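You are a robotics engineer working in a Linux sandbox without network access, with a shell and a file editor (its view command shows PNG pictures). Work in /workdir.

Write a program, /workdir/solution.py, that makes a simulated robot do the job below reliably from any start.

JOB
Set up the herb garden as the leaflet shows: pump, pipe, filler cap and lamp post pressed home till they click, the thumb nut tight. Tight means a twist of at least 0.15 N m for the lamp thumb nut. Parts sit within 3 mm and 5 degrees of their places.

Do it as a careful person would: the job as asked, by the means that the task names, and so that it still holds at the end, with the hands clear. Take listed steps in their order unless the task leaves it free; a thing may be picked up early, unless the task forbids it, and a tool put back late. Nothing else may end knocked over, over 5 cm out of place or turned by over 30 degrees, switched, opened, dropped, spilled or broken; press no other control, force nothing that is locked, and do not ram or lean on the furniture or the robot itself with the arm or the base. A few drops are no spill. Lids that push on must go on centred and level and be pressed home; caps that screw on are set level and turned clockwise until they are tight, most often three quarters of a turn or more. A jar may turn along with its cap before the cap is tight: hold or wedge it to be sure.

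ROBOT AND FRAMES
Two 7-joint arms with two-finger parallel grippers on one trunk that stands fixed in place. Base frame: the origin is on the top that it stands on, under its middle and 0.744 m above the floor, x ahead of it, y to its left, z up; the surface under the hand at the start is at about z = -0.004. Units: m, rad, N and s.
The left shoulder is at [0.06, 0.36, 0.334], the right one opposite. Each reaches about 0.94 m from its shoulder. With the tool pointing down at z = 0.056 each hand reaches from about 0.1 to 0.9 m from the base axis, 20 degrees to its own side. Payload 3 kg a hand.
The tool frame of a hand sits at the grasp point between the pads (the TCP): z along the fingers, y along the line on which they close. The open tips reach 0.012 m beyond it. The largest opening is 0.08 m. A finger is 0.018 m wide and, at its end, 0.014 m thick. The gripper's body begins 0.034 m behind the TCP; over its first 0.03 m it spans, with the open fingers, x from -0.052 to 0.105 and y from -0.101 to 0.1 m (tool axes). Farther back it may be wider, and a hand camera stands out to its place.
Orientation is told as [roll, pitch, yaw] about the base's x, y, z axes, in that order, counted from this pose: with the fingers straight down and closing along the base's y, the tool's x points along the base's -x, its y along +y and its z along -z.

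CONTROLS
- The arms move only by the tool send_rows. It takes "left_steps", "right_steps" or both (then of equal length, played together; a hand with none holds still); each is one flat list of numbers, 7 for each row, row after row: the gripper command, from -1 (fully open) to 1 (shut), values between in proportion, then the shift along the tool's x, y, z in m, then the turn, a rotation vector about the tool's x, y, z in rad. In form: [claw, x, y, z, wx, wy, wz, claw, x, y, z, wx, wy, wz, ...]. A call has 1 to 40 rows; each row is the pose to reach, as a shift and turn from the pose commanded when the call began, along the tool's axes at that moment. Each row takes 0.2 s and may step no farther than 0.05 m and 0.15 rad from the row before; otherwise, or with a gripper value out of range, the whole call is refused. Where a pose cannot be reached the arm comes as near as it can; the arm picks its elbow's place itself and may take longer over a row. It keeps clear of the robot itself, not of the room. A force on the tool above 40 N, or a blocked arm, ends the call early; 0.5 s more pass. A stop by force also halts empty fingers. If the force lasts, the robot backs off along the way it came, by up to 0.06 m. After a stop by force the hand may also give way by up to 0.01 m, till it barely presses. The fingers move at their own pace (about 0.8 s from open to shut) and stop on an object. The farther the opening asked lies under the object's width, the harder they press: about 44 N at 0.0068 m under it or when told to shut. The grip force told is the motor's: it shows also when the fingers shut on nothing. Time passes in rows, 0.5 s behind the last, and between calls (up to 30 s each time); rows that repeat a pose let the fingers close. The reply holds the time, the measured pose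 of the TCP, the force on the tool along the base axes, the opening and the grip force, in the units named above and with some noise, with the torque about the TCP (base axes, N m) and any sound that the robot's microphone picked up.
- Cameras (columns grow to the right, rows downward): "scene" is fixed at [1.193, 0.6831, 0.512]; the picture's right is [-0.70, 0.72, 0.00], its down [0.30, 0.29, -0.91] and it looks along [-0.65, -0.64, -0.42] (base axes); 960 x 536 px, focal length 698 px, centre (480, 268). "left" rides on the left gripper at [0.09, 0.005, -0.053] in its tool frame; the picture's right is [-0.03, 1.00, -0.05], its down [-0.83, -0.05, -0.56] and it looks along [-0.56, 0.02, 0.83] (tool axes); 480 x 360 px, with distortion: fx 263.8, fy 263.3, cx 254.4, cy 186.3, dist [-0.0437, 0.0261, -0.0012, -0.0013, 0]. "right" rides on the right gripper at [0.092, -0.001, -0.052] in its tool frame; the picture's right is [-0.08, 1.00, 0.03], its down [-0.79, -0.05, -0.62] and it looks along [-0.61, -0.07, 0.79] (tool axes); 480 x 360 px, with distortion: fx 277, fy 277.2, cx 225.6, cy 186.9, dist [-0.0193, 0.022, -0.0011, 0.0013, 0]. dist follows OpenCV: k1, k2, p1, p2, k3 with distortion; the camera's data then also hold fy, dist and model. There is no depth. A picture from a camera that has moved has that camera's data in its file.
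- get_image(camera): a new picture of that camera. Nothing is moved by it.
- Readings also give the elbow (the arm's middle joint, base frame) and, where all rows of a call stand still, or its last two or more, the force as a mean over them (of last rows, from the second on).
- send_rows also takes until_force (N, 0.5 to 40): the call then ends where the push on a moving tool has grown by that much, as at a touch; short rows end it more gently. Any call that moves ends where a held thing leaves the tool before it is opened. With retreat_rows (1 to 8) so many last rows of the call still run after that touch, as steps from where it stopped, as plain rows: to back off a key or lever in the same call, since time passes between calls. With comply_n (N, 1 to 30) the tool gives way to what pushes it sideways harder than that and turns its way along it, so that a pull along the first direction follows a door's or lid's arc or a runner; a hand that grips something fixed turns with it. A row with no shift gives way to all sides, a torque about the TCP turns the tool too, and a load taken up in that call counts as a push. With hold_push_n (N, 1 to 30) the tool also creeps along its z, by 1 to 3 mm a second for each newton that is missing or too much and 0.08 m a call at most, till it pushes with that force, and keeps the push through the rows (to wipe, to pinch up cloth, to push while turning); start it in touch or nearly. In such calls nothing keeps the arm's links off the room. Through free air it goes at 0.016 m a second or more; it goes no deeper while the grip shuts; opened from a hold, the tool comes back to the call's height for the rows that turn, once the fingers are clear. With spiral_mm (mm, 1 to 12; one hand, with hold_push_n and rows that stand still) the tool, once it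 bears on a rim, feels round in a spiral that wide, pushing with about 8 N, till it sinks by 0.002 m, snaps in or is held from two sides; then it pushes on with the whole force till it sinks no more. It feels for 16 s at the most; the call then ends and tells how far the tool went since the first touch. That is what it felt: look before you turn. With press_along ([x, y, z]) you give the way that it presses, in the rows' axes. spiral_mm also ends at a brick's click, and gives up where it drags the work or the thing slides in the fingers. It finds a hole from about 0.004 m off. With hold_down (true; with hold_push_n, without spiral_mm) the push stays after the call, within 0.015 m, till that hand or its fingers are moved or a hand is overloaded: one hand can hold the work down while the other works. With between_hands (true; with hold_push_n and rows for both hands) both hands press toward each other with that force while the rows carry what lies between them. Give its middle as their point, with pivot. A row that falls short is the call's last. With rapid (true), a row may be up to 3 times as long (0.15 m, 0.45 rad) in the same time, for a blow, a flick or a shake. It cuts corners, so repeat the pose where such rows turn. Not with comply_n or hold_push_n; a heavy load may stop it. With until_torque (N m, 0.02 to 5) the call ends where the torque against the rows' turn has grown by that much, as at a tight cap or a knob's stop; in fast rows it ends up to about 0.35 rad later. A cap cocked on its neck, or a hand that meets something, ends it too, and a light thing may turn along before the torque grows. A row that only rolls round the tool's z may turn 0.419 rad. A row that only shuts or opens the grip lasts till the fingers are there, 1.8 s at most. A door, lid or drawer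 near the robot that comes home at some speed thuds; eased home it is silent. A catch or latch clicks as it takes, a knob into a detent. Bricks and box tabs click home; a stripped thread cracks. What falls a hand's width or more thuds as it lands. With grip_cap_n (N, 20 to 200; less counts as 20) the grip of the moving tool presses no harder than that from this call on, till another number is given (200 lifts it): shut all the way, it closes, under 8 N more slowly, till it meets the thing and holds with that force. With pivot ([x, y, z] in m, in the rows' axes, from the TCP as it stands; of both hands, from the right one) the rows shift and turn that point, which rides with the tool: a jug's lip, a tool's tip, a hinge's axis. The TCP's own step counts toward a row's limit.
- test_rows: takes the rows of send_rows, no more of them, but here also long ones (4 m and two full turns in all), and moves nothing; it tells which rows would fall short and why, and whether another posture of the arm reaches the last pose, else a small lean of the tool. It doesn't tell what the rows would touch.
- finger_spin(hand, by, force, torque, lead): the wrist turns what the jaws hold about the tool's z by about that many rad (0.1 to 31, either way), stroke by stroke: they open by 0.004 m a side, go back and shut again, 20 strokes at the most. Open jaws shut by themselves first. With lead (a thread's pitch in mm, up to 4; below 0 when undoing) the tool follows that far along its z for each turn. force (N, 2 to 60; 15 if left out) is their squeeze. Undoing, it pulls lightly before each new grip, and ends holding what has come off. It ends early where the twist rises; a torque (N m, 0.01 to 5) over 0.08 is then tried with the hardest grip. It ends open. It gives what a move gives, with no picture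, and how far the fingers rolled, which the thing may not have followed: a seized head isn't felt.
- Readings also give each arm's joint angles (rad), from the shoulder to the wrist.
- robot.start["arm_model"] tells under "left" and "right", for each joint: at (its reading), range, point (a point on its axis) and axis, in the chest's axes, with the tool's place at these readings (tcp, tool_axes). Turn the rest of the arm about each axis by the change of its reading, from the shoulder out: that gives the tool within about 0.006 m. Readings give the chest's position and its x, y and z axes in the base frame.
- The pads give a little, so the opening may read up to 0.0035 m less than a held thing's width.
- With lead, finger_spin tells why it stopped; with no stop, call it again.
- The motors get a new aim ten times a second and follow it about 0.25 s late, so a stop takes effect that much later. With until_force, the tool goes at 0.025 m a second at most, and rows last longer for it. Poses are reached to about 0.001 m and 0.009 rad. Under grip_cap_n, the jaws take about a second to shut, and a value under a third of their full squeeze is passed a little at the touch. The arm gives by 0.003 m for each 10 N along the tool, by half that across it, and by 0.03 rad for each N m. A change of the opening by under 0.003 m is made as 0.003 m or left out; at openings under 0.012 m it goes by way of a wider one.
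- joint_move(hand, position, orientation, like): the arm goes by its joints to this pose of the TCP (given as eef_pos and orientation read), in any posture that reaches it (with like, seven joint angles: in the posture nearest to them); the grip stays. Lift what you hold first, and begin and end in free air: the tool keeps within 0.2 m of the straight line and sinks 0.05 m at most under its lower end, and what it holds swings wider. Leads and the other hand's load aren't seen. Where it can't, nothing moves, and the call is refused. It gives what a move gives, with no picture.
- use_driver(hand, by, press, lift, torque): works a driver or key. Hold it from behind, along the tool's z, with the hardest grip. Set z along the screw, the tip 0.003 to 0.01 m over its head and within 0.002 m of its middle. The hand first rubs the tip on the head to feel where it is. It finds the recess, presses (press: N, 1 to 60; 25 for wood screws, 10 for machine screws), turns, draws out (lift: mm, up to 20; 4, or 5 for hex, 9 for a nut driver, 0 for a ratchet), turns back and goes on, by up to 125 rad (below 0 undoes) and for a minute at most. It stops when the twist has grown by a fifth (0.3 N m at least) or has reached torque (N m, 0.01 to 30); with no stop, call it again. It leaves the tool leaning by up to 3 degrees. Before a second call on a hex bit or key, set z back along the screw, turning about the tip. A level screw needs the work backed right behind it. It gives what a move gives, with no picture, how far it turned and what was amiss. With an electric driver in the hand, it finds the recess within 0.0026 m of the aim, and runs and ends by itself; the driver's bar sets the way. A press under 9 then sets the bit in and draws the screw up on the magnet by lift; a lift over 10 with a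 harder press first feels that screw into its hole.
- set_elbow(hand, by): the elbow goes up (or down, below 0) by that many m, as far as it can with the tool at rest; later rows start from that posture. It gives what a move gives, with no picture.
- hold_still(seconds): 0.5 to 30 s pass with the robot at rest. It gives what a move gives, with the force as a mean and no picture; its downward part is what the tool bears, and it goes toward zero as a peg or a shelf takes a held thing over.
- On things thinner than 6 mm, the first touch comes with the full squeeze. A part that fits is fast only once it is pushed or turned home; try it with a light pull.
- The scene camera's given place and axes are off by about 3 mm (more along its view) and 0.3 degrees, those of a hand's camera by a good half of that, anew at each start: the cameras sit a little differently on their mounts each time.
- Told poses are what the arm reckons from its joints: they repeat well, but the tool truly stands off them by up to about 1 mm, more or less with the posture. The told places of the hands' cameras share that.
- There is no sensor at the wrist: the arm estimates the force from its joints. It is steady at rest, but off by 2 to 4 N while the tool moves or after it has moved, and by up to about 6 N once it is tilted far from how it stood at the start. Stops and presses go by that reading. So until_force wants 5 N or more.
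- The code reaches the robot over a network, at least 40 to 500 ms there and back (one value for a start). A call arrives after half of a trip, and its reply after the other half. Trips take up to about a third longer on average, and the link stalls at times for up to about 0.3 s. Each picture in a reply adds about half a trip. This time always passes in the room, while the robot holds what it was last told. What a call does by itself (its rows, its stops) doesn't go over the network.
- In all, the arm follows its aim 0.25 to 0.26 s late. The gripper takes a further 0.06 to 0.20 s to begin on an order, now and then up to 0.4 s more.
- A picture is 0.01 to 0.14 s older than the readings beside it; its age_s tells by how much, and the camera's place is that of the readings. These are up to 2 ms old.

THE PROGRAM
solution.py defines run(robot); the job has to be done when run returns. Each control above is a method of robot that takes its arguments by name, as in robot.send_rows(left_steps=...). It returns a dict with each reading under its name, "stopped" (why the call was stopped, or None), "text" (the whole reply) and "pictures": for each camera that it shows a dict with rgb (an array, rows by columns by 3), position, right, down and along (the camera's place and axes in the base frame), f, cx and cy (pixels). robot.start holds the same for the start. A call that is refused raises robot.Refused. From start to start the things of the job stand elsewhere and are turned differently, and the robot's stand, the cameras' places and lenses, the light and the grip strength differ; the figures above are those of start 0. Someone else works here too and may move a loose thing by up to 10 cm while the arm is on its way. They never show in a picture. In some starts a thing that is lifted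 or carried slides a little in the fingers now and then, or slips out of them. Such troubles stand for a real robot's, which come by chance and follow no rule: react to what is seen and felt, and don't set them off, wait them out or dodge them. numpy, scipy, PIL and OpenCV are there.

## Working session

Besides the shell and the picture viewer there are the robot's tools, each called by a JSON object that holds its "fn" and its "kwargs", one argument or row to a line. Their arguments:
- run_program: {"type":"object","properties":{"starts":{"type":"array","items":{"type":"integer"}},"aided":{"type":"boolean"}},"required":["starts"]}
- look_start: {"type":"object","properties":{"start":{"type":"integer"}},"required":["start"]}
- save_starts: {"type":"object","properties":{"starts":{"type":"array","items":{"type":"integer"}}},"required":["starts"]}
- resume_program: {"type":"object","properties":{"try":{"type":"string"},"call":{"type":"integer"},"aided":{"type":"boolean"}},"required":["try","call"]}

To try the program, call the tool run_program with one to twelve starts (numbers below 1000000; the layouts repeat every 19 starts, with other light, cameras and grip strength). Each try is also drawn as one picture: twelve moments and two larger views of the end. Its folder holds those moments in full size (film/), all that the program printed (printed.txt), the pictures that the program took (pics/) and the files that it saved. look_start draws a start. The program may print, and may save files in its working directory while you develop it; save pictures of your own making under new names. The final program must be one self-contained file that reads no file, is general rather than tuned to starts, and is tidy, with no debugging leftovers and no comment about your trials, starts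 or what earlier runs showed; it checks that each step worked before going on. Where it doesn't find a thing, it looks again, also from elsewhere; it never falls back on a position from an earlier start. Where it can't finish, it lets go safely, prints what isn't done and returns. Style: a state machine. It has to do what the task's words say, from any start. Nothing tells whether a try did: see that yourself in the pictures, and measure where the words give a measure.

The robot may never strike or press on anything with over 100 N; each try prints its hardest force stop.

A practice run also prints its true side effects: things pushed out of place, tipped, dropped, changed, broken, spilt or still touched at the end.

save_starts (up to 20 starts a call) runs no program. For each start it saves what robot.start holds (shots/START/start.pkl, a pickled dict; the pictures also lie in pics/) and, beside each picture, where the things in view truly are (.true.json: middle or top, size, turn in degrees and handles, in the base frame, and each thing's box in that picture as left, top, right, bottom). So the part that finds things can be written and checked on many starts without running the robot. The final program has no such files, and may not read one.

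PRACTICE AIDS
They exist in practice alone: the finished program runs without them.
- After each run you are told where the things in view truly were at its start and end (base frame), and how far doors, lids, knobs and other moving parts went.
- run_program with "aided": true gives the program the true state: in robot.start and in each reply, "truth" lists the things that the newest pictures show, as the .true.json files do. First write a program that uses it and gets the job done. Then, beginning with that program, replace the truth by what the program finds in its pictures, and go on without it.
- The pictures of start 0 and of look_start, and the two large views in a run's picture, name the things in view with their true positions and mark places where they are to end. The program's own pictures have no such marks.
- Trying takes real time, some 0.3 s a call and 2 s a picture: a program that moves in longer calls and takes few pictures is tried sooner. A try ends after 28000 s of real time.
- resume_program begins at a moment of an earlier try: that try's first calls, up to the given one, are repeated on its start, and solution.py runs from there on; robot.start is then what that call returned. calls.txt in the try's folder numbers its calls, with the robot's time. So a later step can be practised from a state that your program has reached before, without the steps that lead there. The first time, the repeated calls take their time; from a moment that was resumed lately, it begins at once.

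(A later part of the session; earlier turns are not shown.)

View /workdir/tmp/m.png

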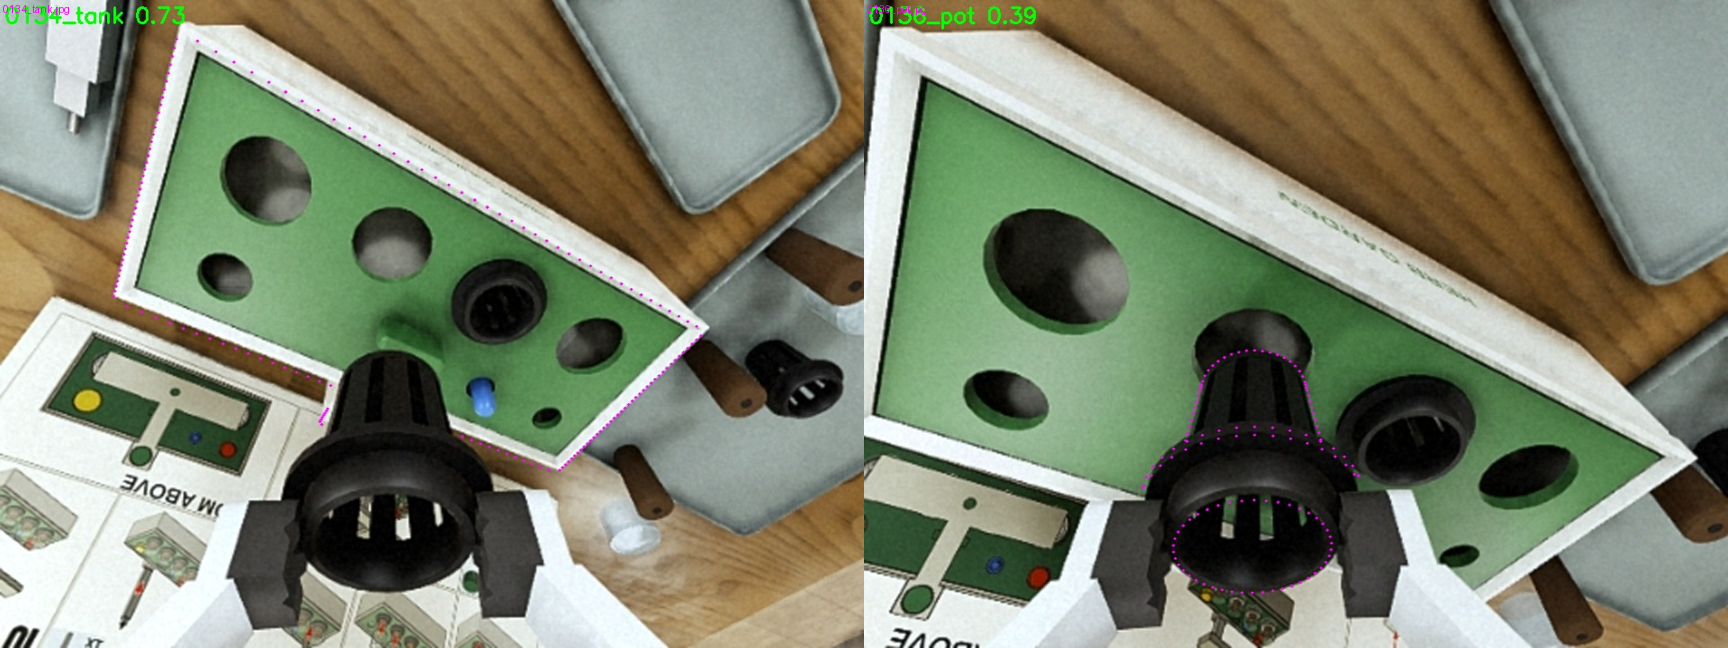

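```bash
cd /workdir && cat src/a_geometry.py src/b_shapes.py
```

```text
"""Sets up the herb garden with two arms, in the order of its leaflet.

The parts are found by fitting 3-D edge models to the pictures of the hand
cameras. A state machine then takes each part through: find, pick, stand it
upright (by passing it to the other hand), fit, check.
"""
import collections
import enum
import functools
import itertools
import math

import cv2
import numpy as np
from scipy import fft
from scipy.spatial import cKDTree
from scipy.spatial.transform import Rotation

MM = 0.001
EX, EY, EZ = np.eye(3)
FINGERS_DOWN = np.diag([-1.0, 1.0, -1.0])
SIDES = ("left", "right")


# --------------------------------------------------------------------------
# Geometry
# --------------------------------------------------------------------------

def norm(v):
    return float(np.linalg.norm(v))


def unit(v):
    return v / np.maximum(np.linalg.norm(v, axis=-1, keepdims=True), 1e-12)


def wrap(angle, period=2 * math.pi):
    return (angle + period / 2) % period - period / 2


def rot(vector):
    return cv2.Rodrigues(np.array(vector, float))[0]


def rotvec(matrix):
    return Rotation.from_matrix(matrix).as_rotvec()


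def between(a, b):
    """The shortest rotation that takes direction a to direction b."""
    axis = np.cross(a, b)
    return rot(unit(axis) * math.atan2(norm(axis), np.dot(a, b)))


def downward(yaw, pitch=0.0):
    """Tool axes with the fingers down; pitch swings the camera toward the vertical."""
    return rot(EZ * yaw) @ rot(EY * pitch) @ FINGERS_DOWN


def ramp(x, zero, one):
    return np.clip((x - zero) / (one - zero), 0.0, 1.0)


class Pose:
    """A rigid placement: position p and axes R."""

    def __init__(self, p=(0, 0, 0), R=np.eye(3)):
        self.p, self.R = np.array(p, float), np.array(R, float)

    def __matmul__(self, other):
        return Pose(self.R @ other.p + self.p, self.R @ other.R)

    def inv(self):
        return Pose(-self.R.T @ self.p, self.R.T)

    def out(self, points):
        return np.asarray(points) @ self.R.T + self.p

    def into(self, points):
        return (np.asarray(points) - self.p) @ self.R

    def shifted(self, by):
        return Pose(self.p + by, self.R)

    def back(self, distance):
        """Drawn back along its own z axis."""
        return self.shifted(-distance * self.R[:, 2])

    def turned(self, R, about):
        return Pose(R @ (self.p - about) + about, R @ self.R)

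    def towards(self, other, share):
        return Pose(self.p + share * (other.p - self.p),
                    self.R @ rot(share * rotvec(self.R.T @ other.R)))

    def angle_to(self, other):
        return math.acos(np.clip((np.trace(self.R.T @ other.R) - 1) / 2, -1, 1))

    @property
    def yaw(self):
        return math.atan2(-self.R[0, 1], self.R[1, 1])

    @property
    def tilt(self):
        return math.acos(np.clip(self.R[2, 2], -1, 1))


class Shape:
    """The model of a part, in mm at nominal size: edges, convex solids and colour spots."""

    def __init__(self):
        self.points = np.zeros((0, 3))
        self.tangents = np.zeros((0, 3))
        self.skin = np.zeros((0, 3))
        self.cones, self.blocks, self.solids, self.spots = [], [], [], []
        self.tip = math.inf  # edges above this height tell its ends apart

    def _edge(self, points, tangents):
        self.points = np.vstack([self.points, points])
        self.tangents = np.vstack([self.tangents, tangents])

    def line(self, a, b):
        a, b = np.array(a, float), np.array(b, float)
        n = int(np.clip(norm(b - a) / 2.0, 2, 40))
        share = (np.arange(n) + 1.0) / (n + 1)
        self._edge(a + share[:, None] * (b - a), np.tile(unit(b - a), (n, 1)))

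    def rect(self, x, y, hx, hy, z):
        corners = [(x + i * hx, y + j * hy, z) for i, j in ((-1, -1), (1, -1), (1, 1), (-1, 1))]
        for a, b in zip(corners, corners[1:] + corners[:1]):
            self.line(a, b)

    def ring(self, r, z, x=0.0, y=0.0):
        spokes = circle(int(np.clip(3 * r, 14, 44)))
        self._edge(r * spokes + (x, y, z), np.cross(EZ, spokes))

    def box(self, x, y, hx, hy, z0, z1, edges="top foot sides", rounding=0.0):
        inset = 0.3 * rounding
        ex, ey = hx - inset, hy - inset
        if "top" in edges:
            self.rect(x, y, ex, ey, z1 - inset)
        if "foot" in edges:
            self.rect(x, y, ex, ey, z0 + inset)
        if "sides" in edges:
            for i, j in itertools.product((-1, 1), repeat=2):
                self.line((x + i * ex, y + j * ey, z0), (x + i * ex, y + j * ey, z1))
        low, high = np.array([x - hx, y - hy, z0]), np.array([x + hx, y + hy, z1])
        if "outline" in edges:
            self.blocks.append(((low + high) / 2, (high - low) / 2 - rounding, rounding))
        self.solids.append((np.vstack([np.eye(3), -np.eye(3)]), np.r_[high, -low] - inset))
        spacing = max(3.5, norm(high - low) / 60)
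        axes = [np.linspace(a, b, int((b - a) / spacing) + 2) for a, b in zip(low, high)]
        grid = np.stack(np.meshgrid(*axes), -1).reshape(-1, 3)
        self.skin = np.vstack([self.skin, grid[((grid == low) | (grid == high)).any(1)]])

    def cone(self, r0, z0, r1, z1, edges="top foot sides"):
        if "top" in edges:
            self.ring(r1, z1)
        if "foot" in edges:
            self.ring(r0, z0)
        if "sides" in edges:
            self.cones.append((r0, z0, r1, z1))
        slope = (r1 - r0) / (z1 - z0)
        normals = circle(16) / math.cos(math.pi / 16) - slope * EZ
        self.solids.append((np.vstack([normals, EZ, -EZ]),
                            np.r_[np.full(16, r0 - slope * z0), z1, -z0]))
        rings = [(r0 + slope * (z - z0), z) for z in np.linspace(z0, z1, int((z1 - z0) / 4) + 2)]
        rings.append((r1 / 2, z1))
        self.skin = np.vstack([self.skin] + [r * circle(int(2 * r) + 4) + z * EZ for r, z in rings])

    def paint(self, colour, points):
        self.spots.append((colour, np.array(points, float)))

    def bounds(self):
        return np.array([self.skin.min(0), self.skin.max(0)])

    def outline(self, eye):
        """Edge points and their tangents, with the round sides as seen from the eye."""
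        points, tangents = [self.points], [self.tangents]
        reach, bearing = math.hypot(eye[0], eye[1]), math.atan2(eye[1], eye[0])
        for r0, z0, r1, z1 in self.cones:
            at_eye = r0 + (r1 - r0) * (eye[2] - z0) / (z1 - z0)
            if abs(at_eye) >= reach:
                continue
            n = int(np.clip((z1 - z0) / 2.0, 2, 16))
            share = (np.arange(n)[:, None] + 0.5) / n
            for sign in (-1, 1):
                angle = bearing + sign * math.acos(at_eye / reach)
                spoke = np.array([math.cos(angle), math.sin(angle), 0.0])
                a, b = r0 * spoke + z0 * EZ, r1 * spoke + z1 * EZ
                points.append(a + share * (b - a))
                tangents.append(np.tile(unit(b - a), (n, 1)))
        for (centre, half, rounding), axis in itertools.product(self.blocks, range(3)):
            along = np.eye(3)[axis]
            for signs in itertools.product((-1, 1), repeat=2):
                corner = np.insert(signs, axis, 0)
                outward = unit(np.cross(along, centre + corner * half - eye))
                outward *= np.sign(outward @ corner)
                if (outward * corner).min() >= 0:
                    run = np.linspace(-1, 1, 18)[:, None] * half * along
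                    points.append(centre + corner * half + rounding * outward + run)
                    tangents.append(np.tile(along, (18, 1)))
        return np.vstack(points), np.vstack(tangents)

    def hides(self, eye, points, grow):
        """Which points lie behind the solids, each grown by so many mm."""
        hidden = np.zeros(len(points), bool)
        rays = points - eye
        for normals, offsets in self.solids:
            gap = offsets + grow - normals @ eye
            rate = rays @ normals.T
            rate[rate == 0] = 1e-9
            hit = gap / rate
            enter = np.where(rate < 0, hit, 0.0).max(1)
            leave = np.where(rate > 0, hit, 1.0).min(1)
            hidden |= np.maximum(enter, 0.0) < np.minimum(leave, 1.0)
        return hidden


def circle(n):
    angles = np.arange(n) * 2 * math.pi / n
    return np.c_[np.cos(angles), np.sin(angles), np.zeros(n)]


def patch(xs, ys, zs):
    return list(itertools.product(xs, ys, zs))


class Thing:
    """A shape at a pose; size is its scale against the nominal model."""

    def __init__(self, kind, pose, size, shape=None):
        self.kind, self.pose, self.size = kind, pose, size
        self.shape = shape or SHAPES[kind]
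        self.score, self.fitted, self.doubted = 0.0, False, False

    def at(self, pose):
        return Thing(self.kind, pose, self.size, self.shape)

    def out(self, points):
        return self.pose.out(np.asarray(points, float) * (MM * self.size))

    def into(self, points):
        return self.pose.into(points) / (MM * self.size)

    def skin(self):
        return self.out(self.shape.skin)

    @property
    def middle(self):
        return self.out(self.shape.bounds.mean(0))

    @property
    def foot(self):
        return self.skin()[:, 2].min()

    def hides(self, eye, points, grow):
        eye, points = self.into(eye), self.into(points)
        low, high = self.shape.bounds
        to_middle = (low + high) / 2 - eye
        passing = to_middle @ to_middle - (unit(points - eye) @ to_middle).max() ** 2
        if passing > (norm(high - low) / 2 + grow) ** 2:
            return np.zeros(len(points), bool)
        return self.shape.hides(eye, points, grow)


# --------------------------------------------------------------------------
# The kit and the hand (mm at nominal size; z is up when a part is fitted)
# --------------------------------------------------------------------------

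# Hue (centre, spread) in degrees, then the ranges of saturation and value.
COLOURS = {
    "green": ((118, 42), (0.25, 1), (0.15, 9)),
    "blue": ((212, 28), (0.30, 1), (0.25, 9)),
    "yellow": ((56, 14), (0.16, 1), (0.75, 9)),
    "red": ((357, 16), (0.42, 1), (0.48, 9)),
    "brown": ((18, 30), (0.20, 1), (0.08, 0.70)),
    "wood": ((30, 16), (0.30, 1), (0.55, 9)),
    "black": ((0, 180), (0, 1), (0, 0.36)),
    "dark": ((0, 180), (0, 0.35), (0, 0.52)),
    "white": ((0, 180), (0, 0.20), (0.62, 9)),
}

POT_HOLES = [(k * 63.1, -22.3) for k in (-1.5, -0.5, 0.5, 1.5)]
GAUGE_HOLE, PIPE_HOLE, CAP_HOLE = (-106.9, 32.6), (-56.0, 31.6), (96.7, 31.5)
SOCKET = (0.0, 79.4)
RIM, LEDGE, FLOOR, SOCKET_FLOOR, DECK_THICK = 80.2, 70.6, 7.6, 45.1, 5.3
PUMP_TOP, SHOULDER, TENON_TOP, STUD_TOP, COLLAR = 40.6, 166.5, 186.6, 199.0, 21.4
THREAD_PITCH = 1.25

# Palm, camera and wrist in the tool frame, by their low and high corners.
HAND_BOXES = [((-33, -104, -300), (33, 104, -34)), ((-56, -30, -300), (128, 30, -30)),
              ((-70, -70, -300), (70, 70, -110))]


def tank_shape():
    s = Shape()
    s.rect(0, 0, 140.4, 64.2, RIM)
    s.box(0, 0, 140.4, 64.2, 0, FLOOR, "")
    s.box(*PIPE_HOLE, 25, 21, FLOOR, 15, "")
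    s.line((-18.4, 94.6, RIM), (18.4, 94.6, RIM))
    for sign in (-1, 1):
        s.box(sign * 137.4, 0, 3, 64.2, 0, RIM, "")
        s.box(0, sign * 61.2, 140.4, 3, 0, RIM, "")
        s.box(sign * 16, SOCKET[1], 2.4, 15.2, 12, RIM, "")
        s.line((sign * 18.4, 64.2, RIM), (sign * 18.4, 94.6, RIM))
        s.paint("white", patch((-120, -60, 0, 60, 120), [sign * 62], [RIM]))
    s.box(0, 92.2, 18.4, 2.4, 12, RIM, "")
    s.rect(*SOCKET, 11.5, 8.5, RIM - 2.5)
    s.paint("white", patch((-16, 16), (72, 82, 92), [RIM]))
    return s


def deck_shape():
    s = Shape()
    s.box(0, 0, 133.4, 57.0, 0, DECK_THICK, "top")
    s.box(0, 17.3, 18.3, 4.1, DECK_THICK, 28.5, "", 2)
    for hole in POT_HOLES:
        s.ring(19.7, DECK_THICK, *hole)
    for radius, hole in ((9.2, GAUGE_HOLE), (8.4, PIPE_HOLE), (13.3, CAP_HOLE)):
        s.ring(radius, DECK_THICK, *hole)
    s.paint("green", patch((-126, -80, -30, 30, 65, 126), (-50, 5, 50), [DECK_THICK]))
    return s


def lamp_shape():
    s = Shape()
    s.box(0, 0, 17.3, 16.3, 0, COLLAR)
    s.rect(0, 0, 7.4, 6.4, COLLAR)
    s.box(0, -47, 12.2, 31, 0, 17.3, "")
    for x in (-12.1, 12.1):
        s.line((x, -18, 17.3), (x, -77, 17.3))
    s.box(0, -101.4, 106.9, 23.6, 0, 17.2, "top", 3)
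    s.ring(5.8, 17.2, 0, -101.9)
    s.paint("white", patch((-95, -60, -25, 25, 60, 95), (-115, -88), [17.2]))
    s.paint("white", patch((-6, 6), (-25, -45, -65), [17.3]))
    return s


def post_shape():
    s = Shape()
    s.box(0, 0, 11.2, 8.15, 0, SHOULDER)
    s.box(0, 0, 7.15, 6.1, SHOULDER, TENON_TOP - 0.5, "top sides")
    s.cone(2.5, TENON_TOP, 2.5, STUD_TOP, "sides")
    heights = (6, 40, 80, 120, 160)
    s.paint("white", patch((-4, 4), (-8.15, 8.15), heights) + patch((-11.2, 11.2), [0], heights)
            + patch([0], (-6.1, 6.1), (172, 180)))
    s.tip = SHOULDER - 1
    return s


def pump_shape():
    s = Shape()
    s.box(0, 0, 22.4, 18.4, 0, PUMP_TOP, "outline", 3)
    s.cone(4.6, PUMP_TOP, 4.6, 50.0, "top sides")
    s.paint("dark", patch((-15, 15), (-11, 11), (0, PUMP_TOP))
            + patch((-15, 15), (-18.4, 18.4), (8, 32)) + patch((-22.4, 22.4), (-11, 11), (8, 32)))
    s.tip = PUMP_TOP
    return s


def leaflet_shape():
    """The leaflet leans back toward +y from its lower edge, over a foot plate."""
    s = Shape()
    half, depth, height, foot = 210.0, 152.0, 265.0, 195.0
    corners = [(-half, 0, 1), (half, 0, 1), (half, depth, height), (-half, depth, height)]
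    for a, b in zip(corners, corners[1:] + corners[:1]):
        s.line(a, b)
    across, shares = np.linspace(-half, half, 43), np.linspace(0, 1, 32)
    s.skin = np.array([(x, depth * k, height * k) for x in across for k in shares]
                      + patch((-half, half), foot * shares, [5.0]))
    s.solids.append((np.array([EX, -EX, EY, -EZ, unit(np.array([0, -height, depth]))]),
                     np.array([half, half, depth, 0, 0])))
    s.paint("white", [(x, depth * 0.03, height * 0.03) for x in across[1:-1:2]])
    return s


def round_shape(cones, paints, rings=()):
    """A turned part; each paint is a colour with the (radius, height) of its spots."""
    s = Shape()
    for cone in cones:
        s.cone(*cone)
    for ring in rings:
        s.ring(*ring)
    for colour, places in paints:
        s.paint(colour, np.vstack([r * circle(8) + z * EZ for r, z in places]))
    return s


def fingers_shape(opening):
    """Both fingers in the tool frame, with the edges that the hand's camera sees."""
    s = Shape()
    half = opening / MM / 2
    lines = [((8.75, 9.05, 9.85), (8.75, 9.3, -5.15)), ((8.75, 8.7, -5.3), (-8.75, 8.25, -5.25)),
             ((-8.75, 8.25, -5.25), (-8.75, 0.15, -4.75)), ((8.75, 9.05, 9.85), (8.75, -1.25, 9.55)),
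             ((8.75, 14.3, 9.1), (8.75, 14.6, -5.3)), ((8.75, 15.85, -5.45), (9.5, 21.75, -15.5))]
    for sign in (-1, 1):
        for ends in lines:
            s.line(*[(x, sign * (half + y), z) for x, y, z in ends])
        s.box(0, sign * (half + 7.2), 9, 7.4, -5.5, 11, "")
        s.box(0, sign * (half + 14), 10, 6.5, -14, -5.5, "")
        s.box(0, sign * (half + 19), 10.5, 7.5, -36, -14, "")
        s.box(0, sign * (half + 8), 10.5, 8, -36, -27, "")
        s.paint("white", patch([8.75], [sign * (half + 11.8)], (-2, 0, 2, 4, 6)))
    return s


def hand_shape():
    s = Shape()
    for (x0, y0, z0), (x1, y1, z1) in HAND_BOXES:
        s.box((x0 + x1) / 2, (y0 + y1) / 2, (x1 - x0) / 2, (y1 - y0) / 2, z0, z1, "")
    return s


SHAPES = {
    "tank": tank_shape(),
    "hand": hand_shape(),
    "leaflet": leaflet_shape(),
    "deck": deck_shape(),
    "lamp": lamp_shape(),
    "post": post_shape(),
    "pump": pump_shape(),
    "pipe": round_shape(
        [(9.6, 0, 9.6, 14.2), (9.6, 14.2, 5.8, 18, ""), (5.8, 18, 5.8, 44.6, "sides"),
         (5.8, 44.6, 4.2, 46.8, "top")],
        [("blue", [(9.6, 7), (5.8, 26), (5.8, 38), (2, 46.8)])]),
    "pot": round_shape(
        [(15.5, 0, 18.8, 39.4, "foot sides"), (24.9, 39.4, 24.9, 41.6, "top foot"),
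         (18.9, 41.6, 18.9, 50, "")],
        [("black", [(17.2, 20), (22, 41.6), (12, 50)])], [(16.3, 50)]),
    "plug": round_shape(
        [(11.5, 0, 13.0, 59.6)], [("brown", [(11.9, 15), (12.7, 45), (8.5, 59.6)])], [(3.6, 59.6)]),
    "dome": round_shape(
        [(23.6, 0, 23.6, 32, "top sides"), (23.6, 32, 19, 36.8, "")],
        [("white", [(8, 36.8), (16, 36.8)])]),
    "cap": round_shape(
        [(11.5, 0, 13, 3, "foot"), (13, 3, 13, 9, "sides"), (17.1, 9, 17.1, 20.4)], [("yellow", [(5, 20.4), (12, 20.4)])]),
    "gauge": round_shape(
        [(8.6, 0, 8.6, 56, "foot sides"), (12.2, 56, 12.2, 72), (12.2, 72, 10.2, 74.3, "")],
        [("red", [(6, 74.3), (12.2, 65)])]),
    "nut": round_shape(
        [(10, 0, 10, 2.7, ""), (13.8, 2.7, 13.8, 15.4)], [("green", [(4, 15.4), (10, 15.4)])]),
    "stand": round_shape([(17.3, 0, 17.3, 30.4)], [("wood", [(13.3, 30.4)])], [(9.3, 30.4)]),
}

# How far a part can turn about its z before it looks the same (0: it is round).
SYMMETRY = {"tank": 2 * math.pi, "deck": 2 * math.pi, "lamp": 2 * math.pi, "leaflet": 2 * math.pi,
            "post": math.pi, "pump": math.pi}

UPRIGHT = np.eye(3)
ON_BACK = rot(EX * math.pi / 2)
ON_EDGE = ON_BACK @ rot(EZ * math.pi / 2)
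RESTS = {"post": [ON_BACK, ON_EDGE], "pump": [UPRIGHT, ON_BACK, ON_EDGE],
         "pipe": [UPRIGHT, rot(EX * 1.69)]}
```

```bash
cd /workdir && cat src/c_vision.py src/d_bench.py
```

```text
# --------------------------------------------------------------------------
# Pictures and model fitting
# --------------------------------------------------------------------------

class View:
    """A picture with its camera, its colour gradients and the things that block it."""

    def __init__(self, picture):
        self.rgb = np.ascontiguousarray(picture["rgb"], np.uint8)
        self.pose = camera_pose(picture)
        self.focal = np.array([picture["f"], picture.get("fy", picture["f"])], float)
        self.centre = np.array([picture["cx"], picture["cy"]], float)
        self.dist = np.array(picture.get("dist", np.zeros(5)), float)
        self.tool, self.blockers = None, []
        self.white = np.ones(3, np.float32)
        self._colours = {}
        smooth = cv2.GaussianBlur(self.rgb.astype(np.float32), (0, 0), 0.7)
        self.gx = cv2.Scharr(smooth, cv2.CV_32F, 1, 0) / 32
        self.gy = cv2.Scharr(smooth, cv2.CV_32F, 0, 1) / 32

    def project(self, points):
        local = self.pose.into(points)
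        depth = np.maximum(local[..., 2], 1e-3)
        x, y = np.clip(local[..., 0] / depth, -2, 2), np.clip(local[..., 1] / depth, -2, 2)
        k1, k2, p1, p2, k3 = self.dist
        r2 = x * x + y * y
        radial = 1 + np.minimum(r2, 2) * (k1 + np.minimum(r2, 2) * (k2 + np.minimum(r2, 2) * k3))
        u = x * radial + 2 * p1 * x * y + p2 * (r2 + 2 * x * x)
        v = y * radial + p1 * (r2 + 2 * y * y) + 2 * p2 * x * y
        return np.stack([u, v], -1) * self.focal + self.centre

    def inside(self, pixels, border=3):
        rows, columns = self.rgb.shape[:2]
        return ((pixels >= border) & (pixels <= (columns - 1 - border, rows - 1 - border))).all(-1)

    def sees(self, points, owner=None, others=()):
        """Which points are in the picture and not behind something."""
        seen = self.inside(self.project(points))
        eye = self.pose.p
        for thing in ([owner] if owner else []) + self.blockers + list(others):
            if not seen.any():
                break
            seen[seen] = ~thing.hides(eye, points[seen], -0.3 if thing is owner else 0.8)
        return seen

    def unblocked(self):
        """A mask of the pixels that the hand and its load leave free."""
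        mask = np.zeros(self.rgb.shape[:2], np.float32)
        mask[4:-4, 4:-4] = 1
        for blocker in self.blockers:
            for u, v in self.project(blocker.skin()):
                cv2.circle(mask, (int(u), int(v)), 11, 0, -1)
        return mask

    def edges_of(self, thing, others=()):
        """The thing's visible edge samples: model points, pixels and unit normals."""
        local, tangents = thing.shape.outline(thing.into(self.pose.p))
        seen = self.sees(thing.out(local), thing, others)
        local, tangents = local[seen], tangents[seen]
        pixels = self.project(thing.out(local))
        along = unit(self.project(thing.out(local + 0.1 * tangents)) - pixels)
        return local, pixels, np.c_[-along[:, 1], along[:, 0]]

    def edge_profile(self, pixels, normals, offsets):
        """Strength of the edges that run square to the normals, at offsets along them."""
        where = pixels[:, None] + offsets[None, :, None] * normals[:, None]
        gx, gy = sample(self.gx, where), sample(self.gy, where)
        nx, ny = normals[:, None, :1], normals[:, None, 1:]
        across = ((gx * nx + gy * ny) ** 2).mean(-1)
        along = ((gy * nx - gx * ny) ** 2).mean(-1)
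        return np.sqrt(across), ramp(across / (across + along + 1e-6), 0.75, 0.93)

    def match_edges(self, pixels, normals, reach):
        """The offset of the best edge along each normal, and the trust in it."""
        step = 0.5
        offsets = np.arange(-reach - step, reach + 1.1 * step, step)
        strength, aligned = self.edge_profile(pixels, normals, offsets)
        before, here, after = strength[:, :-2], strength[:, 1:-1], strength[:, 2:]
        merit = ((here >= before) & (here > after)) * aligned[:, 1:-1] * here / (here + 14.0)
        best = (merit * np.exp(-0.5 * (offsets[1:-1] / reach) ** 2)).argmax(1)
        at = np.arange(len(pixels)), best
        bend = np.minimum(before[at] - 2 * here[at] + after[at], -1e-6)
        fine = np.clip(0.5 * (before[at] - after[at]) / bend, -0.5, 0.5)
        return offsets[1:-1][best] + step * fine, merit[at] * (here[at] > 1.5)

    def colour(self, name):
        """How well each pixel fits a named colour, from 0 to 1."""
        if name not in self._colours:
            rgb = cv2.GaussianBlur(self.rgb, (0, 0), 1.0).astype(np.float32) / (255 * self.white)
            hue, saturation, value = cv2.split(cv2.cvtColor(rgb, cv2.COLOR_RGB2HSV))
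            (centre, spread), (s0, s1), (v0, v1) = COLOURS[name]
            fit = ramp(np.abs(wrap(hue - centre, 360)), spread + 12, spread)
            fit *= ramp(saturation, s0 - 0.1, s0) * ramp(saturation, s1 + 0.12, s1)
            fit *= ramp(value, v0 - 0.12, v0) * ramp(value, v1 + 0.12, v1)
            self._colours[name] = fit.astype(np.float32)
        return self._colours[name]


def camera_pose(picture):
    u, _, vt = np.linalg.svd(np.array([picture["right"], picture["down"], picture["along"]]).T)
    return Pose(picture["position"], u @ vt)


def sample(image, where):
    return cv2.remap(image, where.astype(np.float32), None, cv2.INTER_LINEAR,
                     borderMode=cv2.BORDER_REPLICATE)


def fit(thing, views, spread, reach=6 * MM, others=(), holder=None):
    """Moves a thing till its edges lie on those in the views.

    spread: how far it may be off along and about the axes, and in size.
    holder: the tool that holds it. Its axes count then, and colours do not, as it casts a shade.
    """
    frame = holder or Pose(thing.pose.p if thing.fitted else thing.middle)
    stiffness = 1 / np.maximum(np.array(spread, float), 1e-7) ** 2
    state, moved = np.zeros(7), thing
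    for stage in range(7):
        rows, gaps, trusts, widths = [], [], [], []
        for view in views:
            local, pixels, normals = view.edges_of(moved, others)
            if len(local) < 4:
                continue
            points = moved.out(local)
            width = max(2.0, reach * 0.62 ** stage * view.focal[0] / norm(points.mean(0) - view.pose.p))
            gap, trust = view.match_edges(pixels, normals, width)
            slope = np.stack([((view.project(points + 1e-5 * axis) - pixels) * normals).sum(1)
                              for axis in frame.R.T], 1) * 1e5
            arm = frame.into(points) - state[:3]
            stretch = (slope * ((points - moved.pose.p) @ frame.R)).sum(1)
            rows.append(np.c_[slope, np.cross(arm, slope), stretch])
            gaps.append(gap)
            trusts.append(trust)
            widths.append(np.full(len(gap), width))
        if not rows:
            break
        rows, gaps, trusts, widths = map(np.concatenate, (rows, gaps, trusts, widths))
        step = np.zeros(7)
        for tightness in (1.5, 3, 4):
            weight = trusts / (1 + (tightness * (gaps - rows @ step) / widths) ** 2)
            step = np.linalg.solve(rows.T @ (rows * weight[:, None]) + np.diag(stiffness),
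                                   rows.T @ (weight * gaps) - stiffness * state)
        state += step
        moved = thing.at(thing.pose.turned(rot(frame.R @ state[3:6]), frame.p)
                         .shifted(frame.R @ state[:3]))
        moved.size = thing.size * (1 + state[6])
    moved.score = evidence(moved, views, others, coloured=not holder)
    return moved


def evidence(thing, views, others=(), coloured=True):
    """How well the views bear out a thing's edges and colours, from 0 to 1."""
    edges, weights, colours = [[0.0]], [[6.0]], []
    for view in views:
        local, pixels, normals = view.edges_of(thing, others)
        if len(pixels):
            gap, trust = view.match_edges(pixels, normals, 2.0)
            edges.append(ramp(trust, 0.05, 0.35) * np.exp(-0.5 * (gap / 1.1) ** 2))
            weights.append(1 + 3 * (local[:, 2] > thing.shape.tip))
        for name, local in thing.shape.spots * coloured:
            spots = thing.out(local)
            spots = spots[view.sees(spots, thing, others)]
            if len(spots):
                colours.append(sample(view.colour(name), view.project(spots)[None])[0])
    colour = np.concatenate(colours).mean() if colours else 1 - 0.5 * coloured
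    edge = np.average(np.concatenate(edges), weights=np.concatenate(weights))
    return float(edge * ramp(colour, 0.05, 0.7))


def resting(kind, rest, size, x, y, ground, yaw):
    """A thing on the ground with its middle over x, y."""
    thing = Thing(kind, Pose(R=rot(EZ * yaw) @ rest), size)
    return thing.at(thing.pose.shifted((x, y, ground) - np.r_[thing.middle[:2], thing.foot]))


class Plan:
    """The views merged into maps of level slices, in which resting parts are searched."""

    CELL = 1.5 * MM
    SLICE = 4 * MM

    def __init__(self, views, low, high):
        self.views, self.low = views, np.array(low, float)
        self.cells = tuple(8 * fft.next_fast_len(int(n / 8) + 1)
                           for n in (np.array(high) - self.low) / self.CELL)
        self._spectra = {}
        self._masks = [view.unblocked() for view in views]

    def _slice(self, feature, level):
        """The mean over the views of a colour's fit, or of the edges' doubled direction."""
        nx, ny = self.cells
        xs, ys = (self.low[i] + (np.arange(-1, n // 8 + 1) * 8 + 3.5) * self.CELL
                  for i, n in enumerate(self.cells))
        grid = np.stack(np.meshgrid(xs, ys, [level * self.SLICE], indexing="ij"), -1)[:, :, 0]
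        total, count = np.zeros((nx, ny), np.complex64), np.full((nx, ny), 0.4, np.float32)
        for view, mask in zip(self.views, self._masks):
            where = cv2.resize(view.project(grid).astype(np.float32), None, fx=8, fy=8)[8:-8, 8:-8]
            valid = sample(mask, where)
            j, i, w, h = cv2.boundingRect((valid > 0).astype(np.uint8))
            if min(w, h) < 4:
                continue
            window = np.s_[i:i + h, j:j + w]
            if feature == "edge":
                image = cv2.GaussianBlur(sample(view.rgb, where[window]).astype(np.float32), (0, 0), 1.0)
                gx, gy = cv2.Scharr(image, -1, 0, 1) / 32, cv2.Scharr(image, -1, 1, 0) / 32
                mean = np.full((1, 3), 1 / 3, np.float32)
                xx, yy, xy = (cv2.transform(a, mean) for a in (gx * gx, gy * gy, gx * gy))
                value = (xx - yy + 2j * xy) / (xx + yy + 25)
            else:
                value = sample(view.colour(feature), where[window])
            total[window] += value * valid[window]
            count[window] += valid[window]
        return total / count

    def _spectrum(self, feature, level, stride):
        key = feature, level, stride
        if key not in self._spectra:
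            nx, ny = self.cells
            field = self._slice(feature, level).reshape(nx // stride, stride, ny // stride, stride)
            self._spectra[key] = fft.fft2(field.mean((1, 3)))
        return self._spectra[key]

    def _response(self, marks, turn, stride):
        """The mean of the maps under weighted marks, for every place of the turned pattern."""
        shape = tuple(n // stride for n in self.cells)
        total, count = 0, 0
        for feature, points, weights in marks:
            cells = np.round((points @ turn.T)[:, :2] / (self.CELL * stride)).astype(int) % shape
            levels = np.round(points[:, 2] / self.SLICE).astype(int)
            for level in np.unique(levels):
                here = levels == level
                if here.mean() < 0.15:
                    continue
                pattern = np.zeros(shape, np.complex64)
                np.add.at(pattern, tuple(cells[here].T), weights[here])
                total = total + self._spectrum(feature, level, stride) * fft.fft2(pattern).conj()
                count += here.sum()
        return np.maximum(fft.ifft2(total).real / count, 0) if count else np.ones(shape)

    def search(self, kind, rest, size, ground, wanted):
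        """The likeliest places of a part that rests in the given way."""
        model = resting(kind, rest, size, 0, 0, ground, 0)
        eye = model.into([0, 0, 0.45])
        local, tangents = model.shape.outline(eye)
        tangents = tangents @ model.pose.R.T
        keep = ~model.shape.hides(eye, local, -0.1) & (np.abs(tangents[:, 2]) < 0.6)
        points, tangents = model.out(local[keep]), tangents[keep]
        normals = -np.exp(2j * np.arctan2(tangents[:, 1], tangents[:, 0]))
        spots = [(name, model.out(p[~model.shape.hides(eye, p, -0.1)])) for name, p in model.shape.spots]
        spots = [(name, p, np.ones(len(p))) for name, p in spots if len(p)]
        radius = np.hypot(points[:, 0], points[:, 1]).max()
        stride = 2 if radius > 0.06 else 1
        period = SYMMETRY.get(kind, 0) if abs(rest[2, 2]) > 0.9 else 2 * math.pi
        steps = max(1, int(period * radius / (3.5 * MM * stride)))
        best, best_yaw = 0, 0
        for yaw in np.arange(steps) * period / steps:
            turn = rot(EZ * yaw)
            score = self._response([("edge", points, normals * np.exp(2j * yaw))], turn, stride)
            score *= self._response(spots, turn, stride) ** 2
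            best_yaw = np.where(score > best, yaw, best_yaw)
            best = np.maximum(score, best)
        self._spectra = {key: value for key, value in self._spectra.items() if key[0] == "edge"}
        best = np.ascontiguousarray(best, np.float32)
        found = []
        for _ in range(wanted):
            i, j = np.unravel_index(best.argmax(), best.shape)
            x, y = self.low + (np.array([i, j]) * stride + (stride - 1) / 2) * self.CELL
            thing = model.at(Pose((x, y, 0), rot(EZ * best_yaw[i, j])) @ model.pose)
            thing.score = float(best[i, j])
            found.append(thing)
            cv2.circle(best, (int(j), int(i)), 8, 0, -1)
        return found


# --------------------------------------------------------------------------
# The bench: where everything is
# --------------------------------------------------------------------------

KIT = {"tank": 1, "leaflet": 1, "deck": 1, "lamp": 1, "post": 1, "pump": 1, "pipe": 1,
       "pot": 4, "plug": 4, "dome": 4, "cap": 1, "gauge": 1, "nut": 1, "stand": 1}
WORK_AREA = (0.12, -0.72), (0.92, 0.70)
TRAY_FLOOR, TRAY_RIM = 4 * MM, 10 * MM


def believed(kind, score):
    """Long edges can match by chance. The glossy pipe has weak ones, but a colour of its own."""
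    return score > {"tank": 0.52, "deck": 0.45, "pipe": 0.22}.get(kind, 0.36)


def overlap(a, b):
    """Whether two things claim the same room."""
    if {a.kind, b.kind} == {"gauge", "stand"}:
        return False
    for one, other in ((a, b), (b, a)):
        core = 0.7 * one.skin()[::len(one.shape.skin) // 40 + 1] + 0.3 * one.middle
        local = other.into(core)
        inside = [(local @ normals.T < offsets + 2).all(1) for normals, offsets in other.shape.solids]
        if np.any(inside, 0).mean() > 0.2:
            return True
    return False


class Bench:
    """The kit's size, the table's height, the trays and all things found so far."""

    def __init__(self):
        self.size, self.table = None, None
        self.things = []
        self.rims, self.tray_spots = np.zeros((0, 3)), np.zeros((0, 2))

    def all(self, kind, fitted=None):
        return [t for t in self.things if t.kind == kind and fitted in (None, t.fitted)]

    def missing(self):
        sure = collections.Counter(t.kind for t in self.things if not t.doubted)
        return collections.Counter(KIT) - sure

    def besides(self, thing):
        return [t for t in self.things if t is not thing and not t.doubted]

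    def measure(self, plan):
        """Takes the kit's size from the deck and the table's height from the tank."""
        def best(kind, sizes, spread):
            guesses = [thing for size in sizes for ground in (-0.014, -0.004, 0.006)
                       for thing in plan.search(kind, UPRIGHT, size, ground, 1)]
            guesses.sort(key=lambda thing: -thing.score)
            fits = [fit(thing, plan.views, [.01, .01, .01, 0, 0, .1, spread]) for thing in guesses[:4]]
            return max(fits, key=lambda thing: thing.score)

        deck = best("deck", (0.91, 0.955, 1.0, 1.045, 1.09), 0.03)
        tank = best("tank", [deck.size], 0)
        if min(deck.score, tank.score) > 0.5:
            self.size, self.table = deck.size, tank.pose.p[2]
            self.things = [tank, deck]

    def settle(self, thing, views, others, height=2 * MM):
        """Fits a thing that rests somewhere; one that lies may also slope."""
        lean = 0.02 if thing.pose.tilt > 0.05 else 0
        reach = 15 * MM if thing.kind == "leaflet" else 5 * MM
        return fit(thing, views, [.01, .01, height, lean, lean, .1, 0], reach, others)

    def likeliest_rest(self, thing, views, others):
        """Tries the other ways and heights in which a thing could rest on the same spot."""
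        def best(guesses):
            return max([thing] + [self.settle(guess, views, others) for guess in guesses],
                       key=lambda guess: guess.score)

        if thing.kind in RESTS:
            x, y = thing.middle[:2]
            level = thing.pose.R[:, 0 if abs(thing.pose.R[2, 2]) > 0.7 else 2]
            yaws = math.atan2(level[1], level[0]) + np.arange(4) * math.pi / 2
            thing = best(resting(thing.kind, rest, self.size, x, y, thing.foot, yaw)
                         for rest in RESTS[thing.kind]
                         for yaw in (yaws if thing.kind == "pump" else yaws[1::2]))
        if thing.score < 0.6:
            thing = best(thing.at(thing.pose.shifted(EZ * (self.table + level - thing.foot)))
                         for level in (0, TRAY_FLOOR, TRAY_RIM))
        return thing

    def doubt(self, views):
        """Marks the loose things that these views should show but do not."""
        for thing in self.things:
            if thing.fitted or thing.kind == "leaflet":
                continue
            others = self.besides(thing)
            probe = thing.skin()[::len(thing.shape.skin) // 30 + 1]
            showing = [view for view in views if norm(view.pose.p - thing.middle) < 0.45
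                       and view.sees(probe, None, others).mean() > 0.7]
            if showing:
                thing.doubted = not (believed(thing.kind, evidence(thing, showing, others))
                                     or believed(thing.kind, self.settle(thing, showing, others).score))

    def search(self, plan):
        """Looks for what is missing; each find takes the place of a doubted thing."""
        known, finds = self.besides(None), []
        for kind, count in self.missing().items():
            size = 1.0 if kind == "leaflet" else self.size
            ground = self.table + (0 if kind in ("leaflet", "tank") else TRAY_FLOOR / 2)
            for rest in RESTS.get(kind, [UPRIGHT]):
                for guess in plan.search(kind, rest, size, ground, KIT[kind] + 2):
                    if guess.score > 0.05 and not any(overlap(guess, thing) for thing in known):
                        finds.append(self.settle(guess, plan.views, known))
        for find in sorted(finds, key=lambda thing: -thing.score):
            known = self.besides(None)
            if not self.missing()[find.kind] or any(overlap(find, thing) for thing in known):
                continue
            find = self.likeliest_rest(find, plan.views, known)
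            if believed(find.kind, find.score):
                stale = [thing for thing in self.all(find.kind) if thing.doubted]
                if stale:
                    thing = min(stale, key=lambda t: norm(t.middle - find.middle))
                    self.move(thing, find.pose)
                else:
                    self.things.append(find)

    def move(self, thing, pose):
        """Notes a thing's new pose; the tank carries the fitted parts along."""
        change = pose @ thing.pose.inv()
        for rider in self.things:
            if rider.fitted and thing.kind == "tank":
                rider.pose = change @ rider.pose
        thing.pose, thing.doubted = pose, False

    def trace_trays(self, views):
        """Finds the trays' rims and floors where grey meets the table's warm colour."""
        cell = 2 * MM
        xs, ys = (np.arange(low, high, cell) for low, high in zip(*WORK_AREA))
        grid = np.stack(np.meshgrid(xs, ys, [self.table + TRAY_RIM], indexing="ij"), -1)[:, :, 0]
        votes = np.zeros(grid.shape[:2], np.float32)
        for view in views:
            red, _, blue = cv2.split(view.rgb.astype(np.float32) / view.white)
            vote = 1 - 2 * ramp((red - blue) / (red + blue + 20), 0.03, 0.13)
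            for thing in self.things:
                hull = cv2.convexHull(view.project(thing.skin()).astype(np.int32))
                cv2.fillConvexPoly(vote, hull, 0)
                cv2.polylines(vote, [hull], True, 0, 7)
            votes += sample(vote * view.unblocked(), view.project(grid))
        grey, wood = (cv2.morphologyEx((sign * votes > 0.5).astype(np.uint8), cv2.MORPH_OPEN, np.ones((2, 2)))
                      for sign in (1, -1))
        to_wood, to_edge = (cell * cv2.distanceTransform(mask, cv2.DIST_L2, 3) for mask in (1 - wood, grey))
        self.rims = grid[(grey > 0) & (to_wood < 7 * MM)]
        central = np.abs(grid[..., :2] - (0.53, 0)) < (0.2, 0.5)
        inner = ((to_wood > 35 * MM) & (to_edge > 4 * MM) & central.all(-1))[::6, ::6]
        self.tray_spots = grid[::6, ::6][inner][:, :2]

    def free_spots(self, nearest):
        """The roomiest spots on the trays, given a search tree of the obstacles."""
        chosen = []
        for spot in self.tray_spots[np.argsort(-nearest.query(self.tray_spots)[0])]:
            if len(chosen) < 10 and all(norm(spot - other) > 0.04 for other in chosen):
                chosen.append(spot)
        return chosen

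    def obstacles(self, without=None):
        """The highest points of everything on the bench, a few mm apart."""
        points = np.vstack([t.skin() for t in self.things if t is not without] + [self.rims])
        points = points[np.argsort(-points[:, 2])]
        _, highest = np.unique(np.round(points[:, :2] / (3 * MM)) @ (1, 1e4), return_index=True)
        return points[highest]
```

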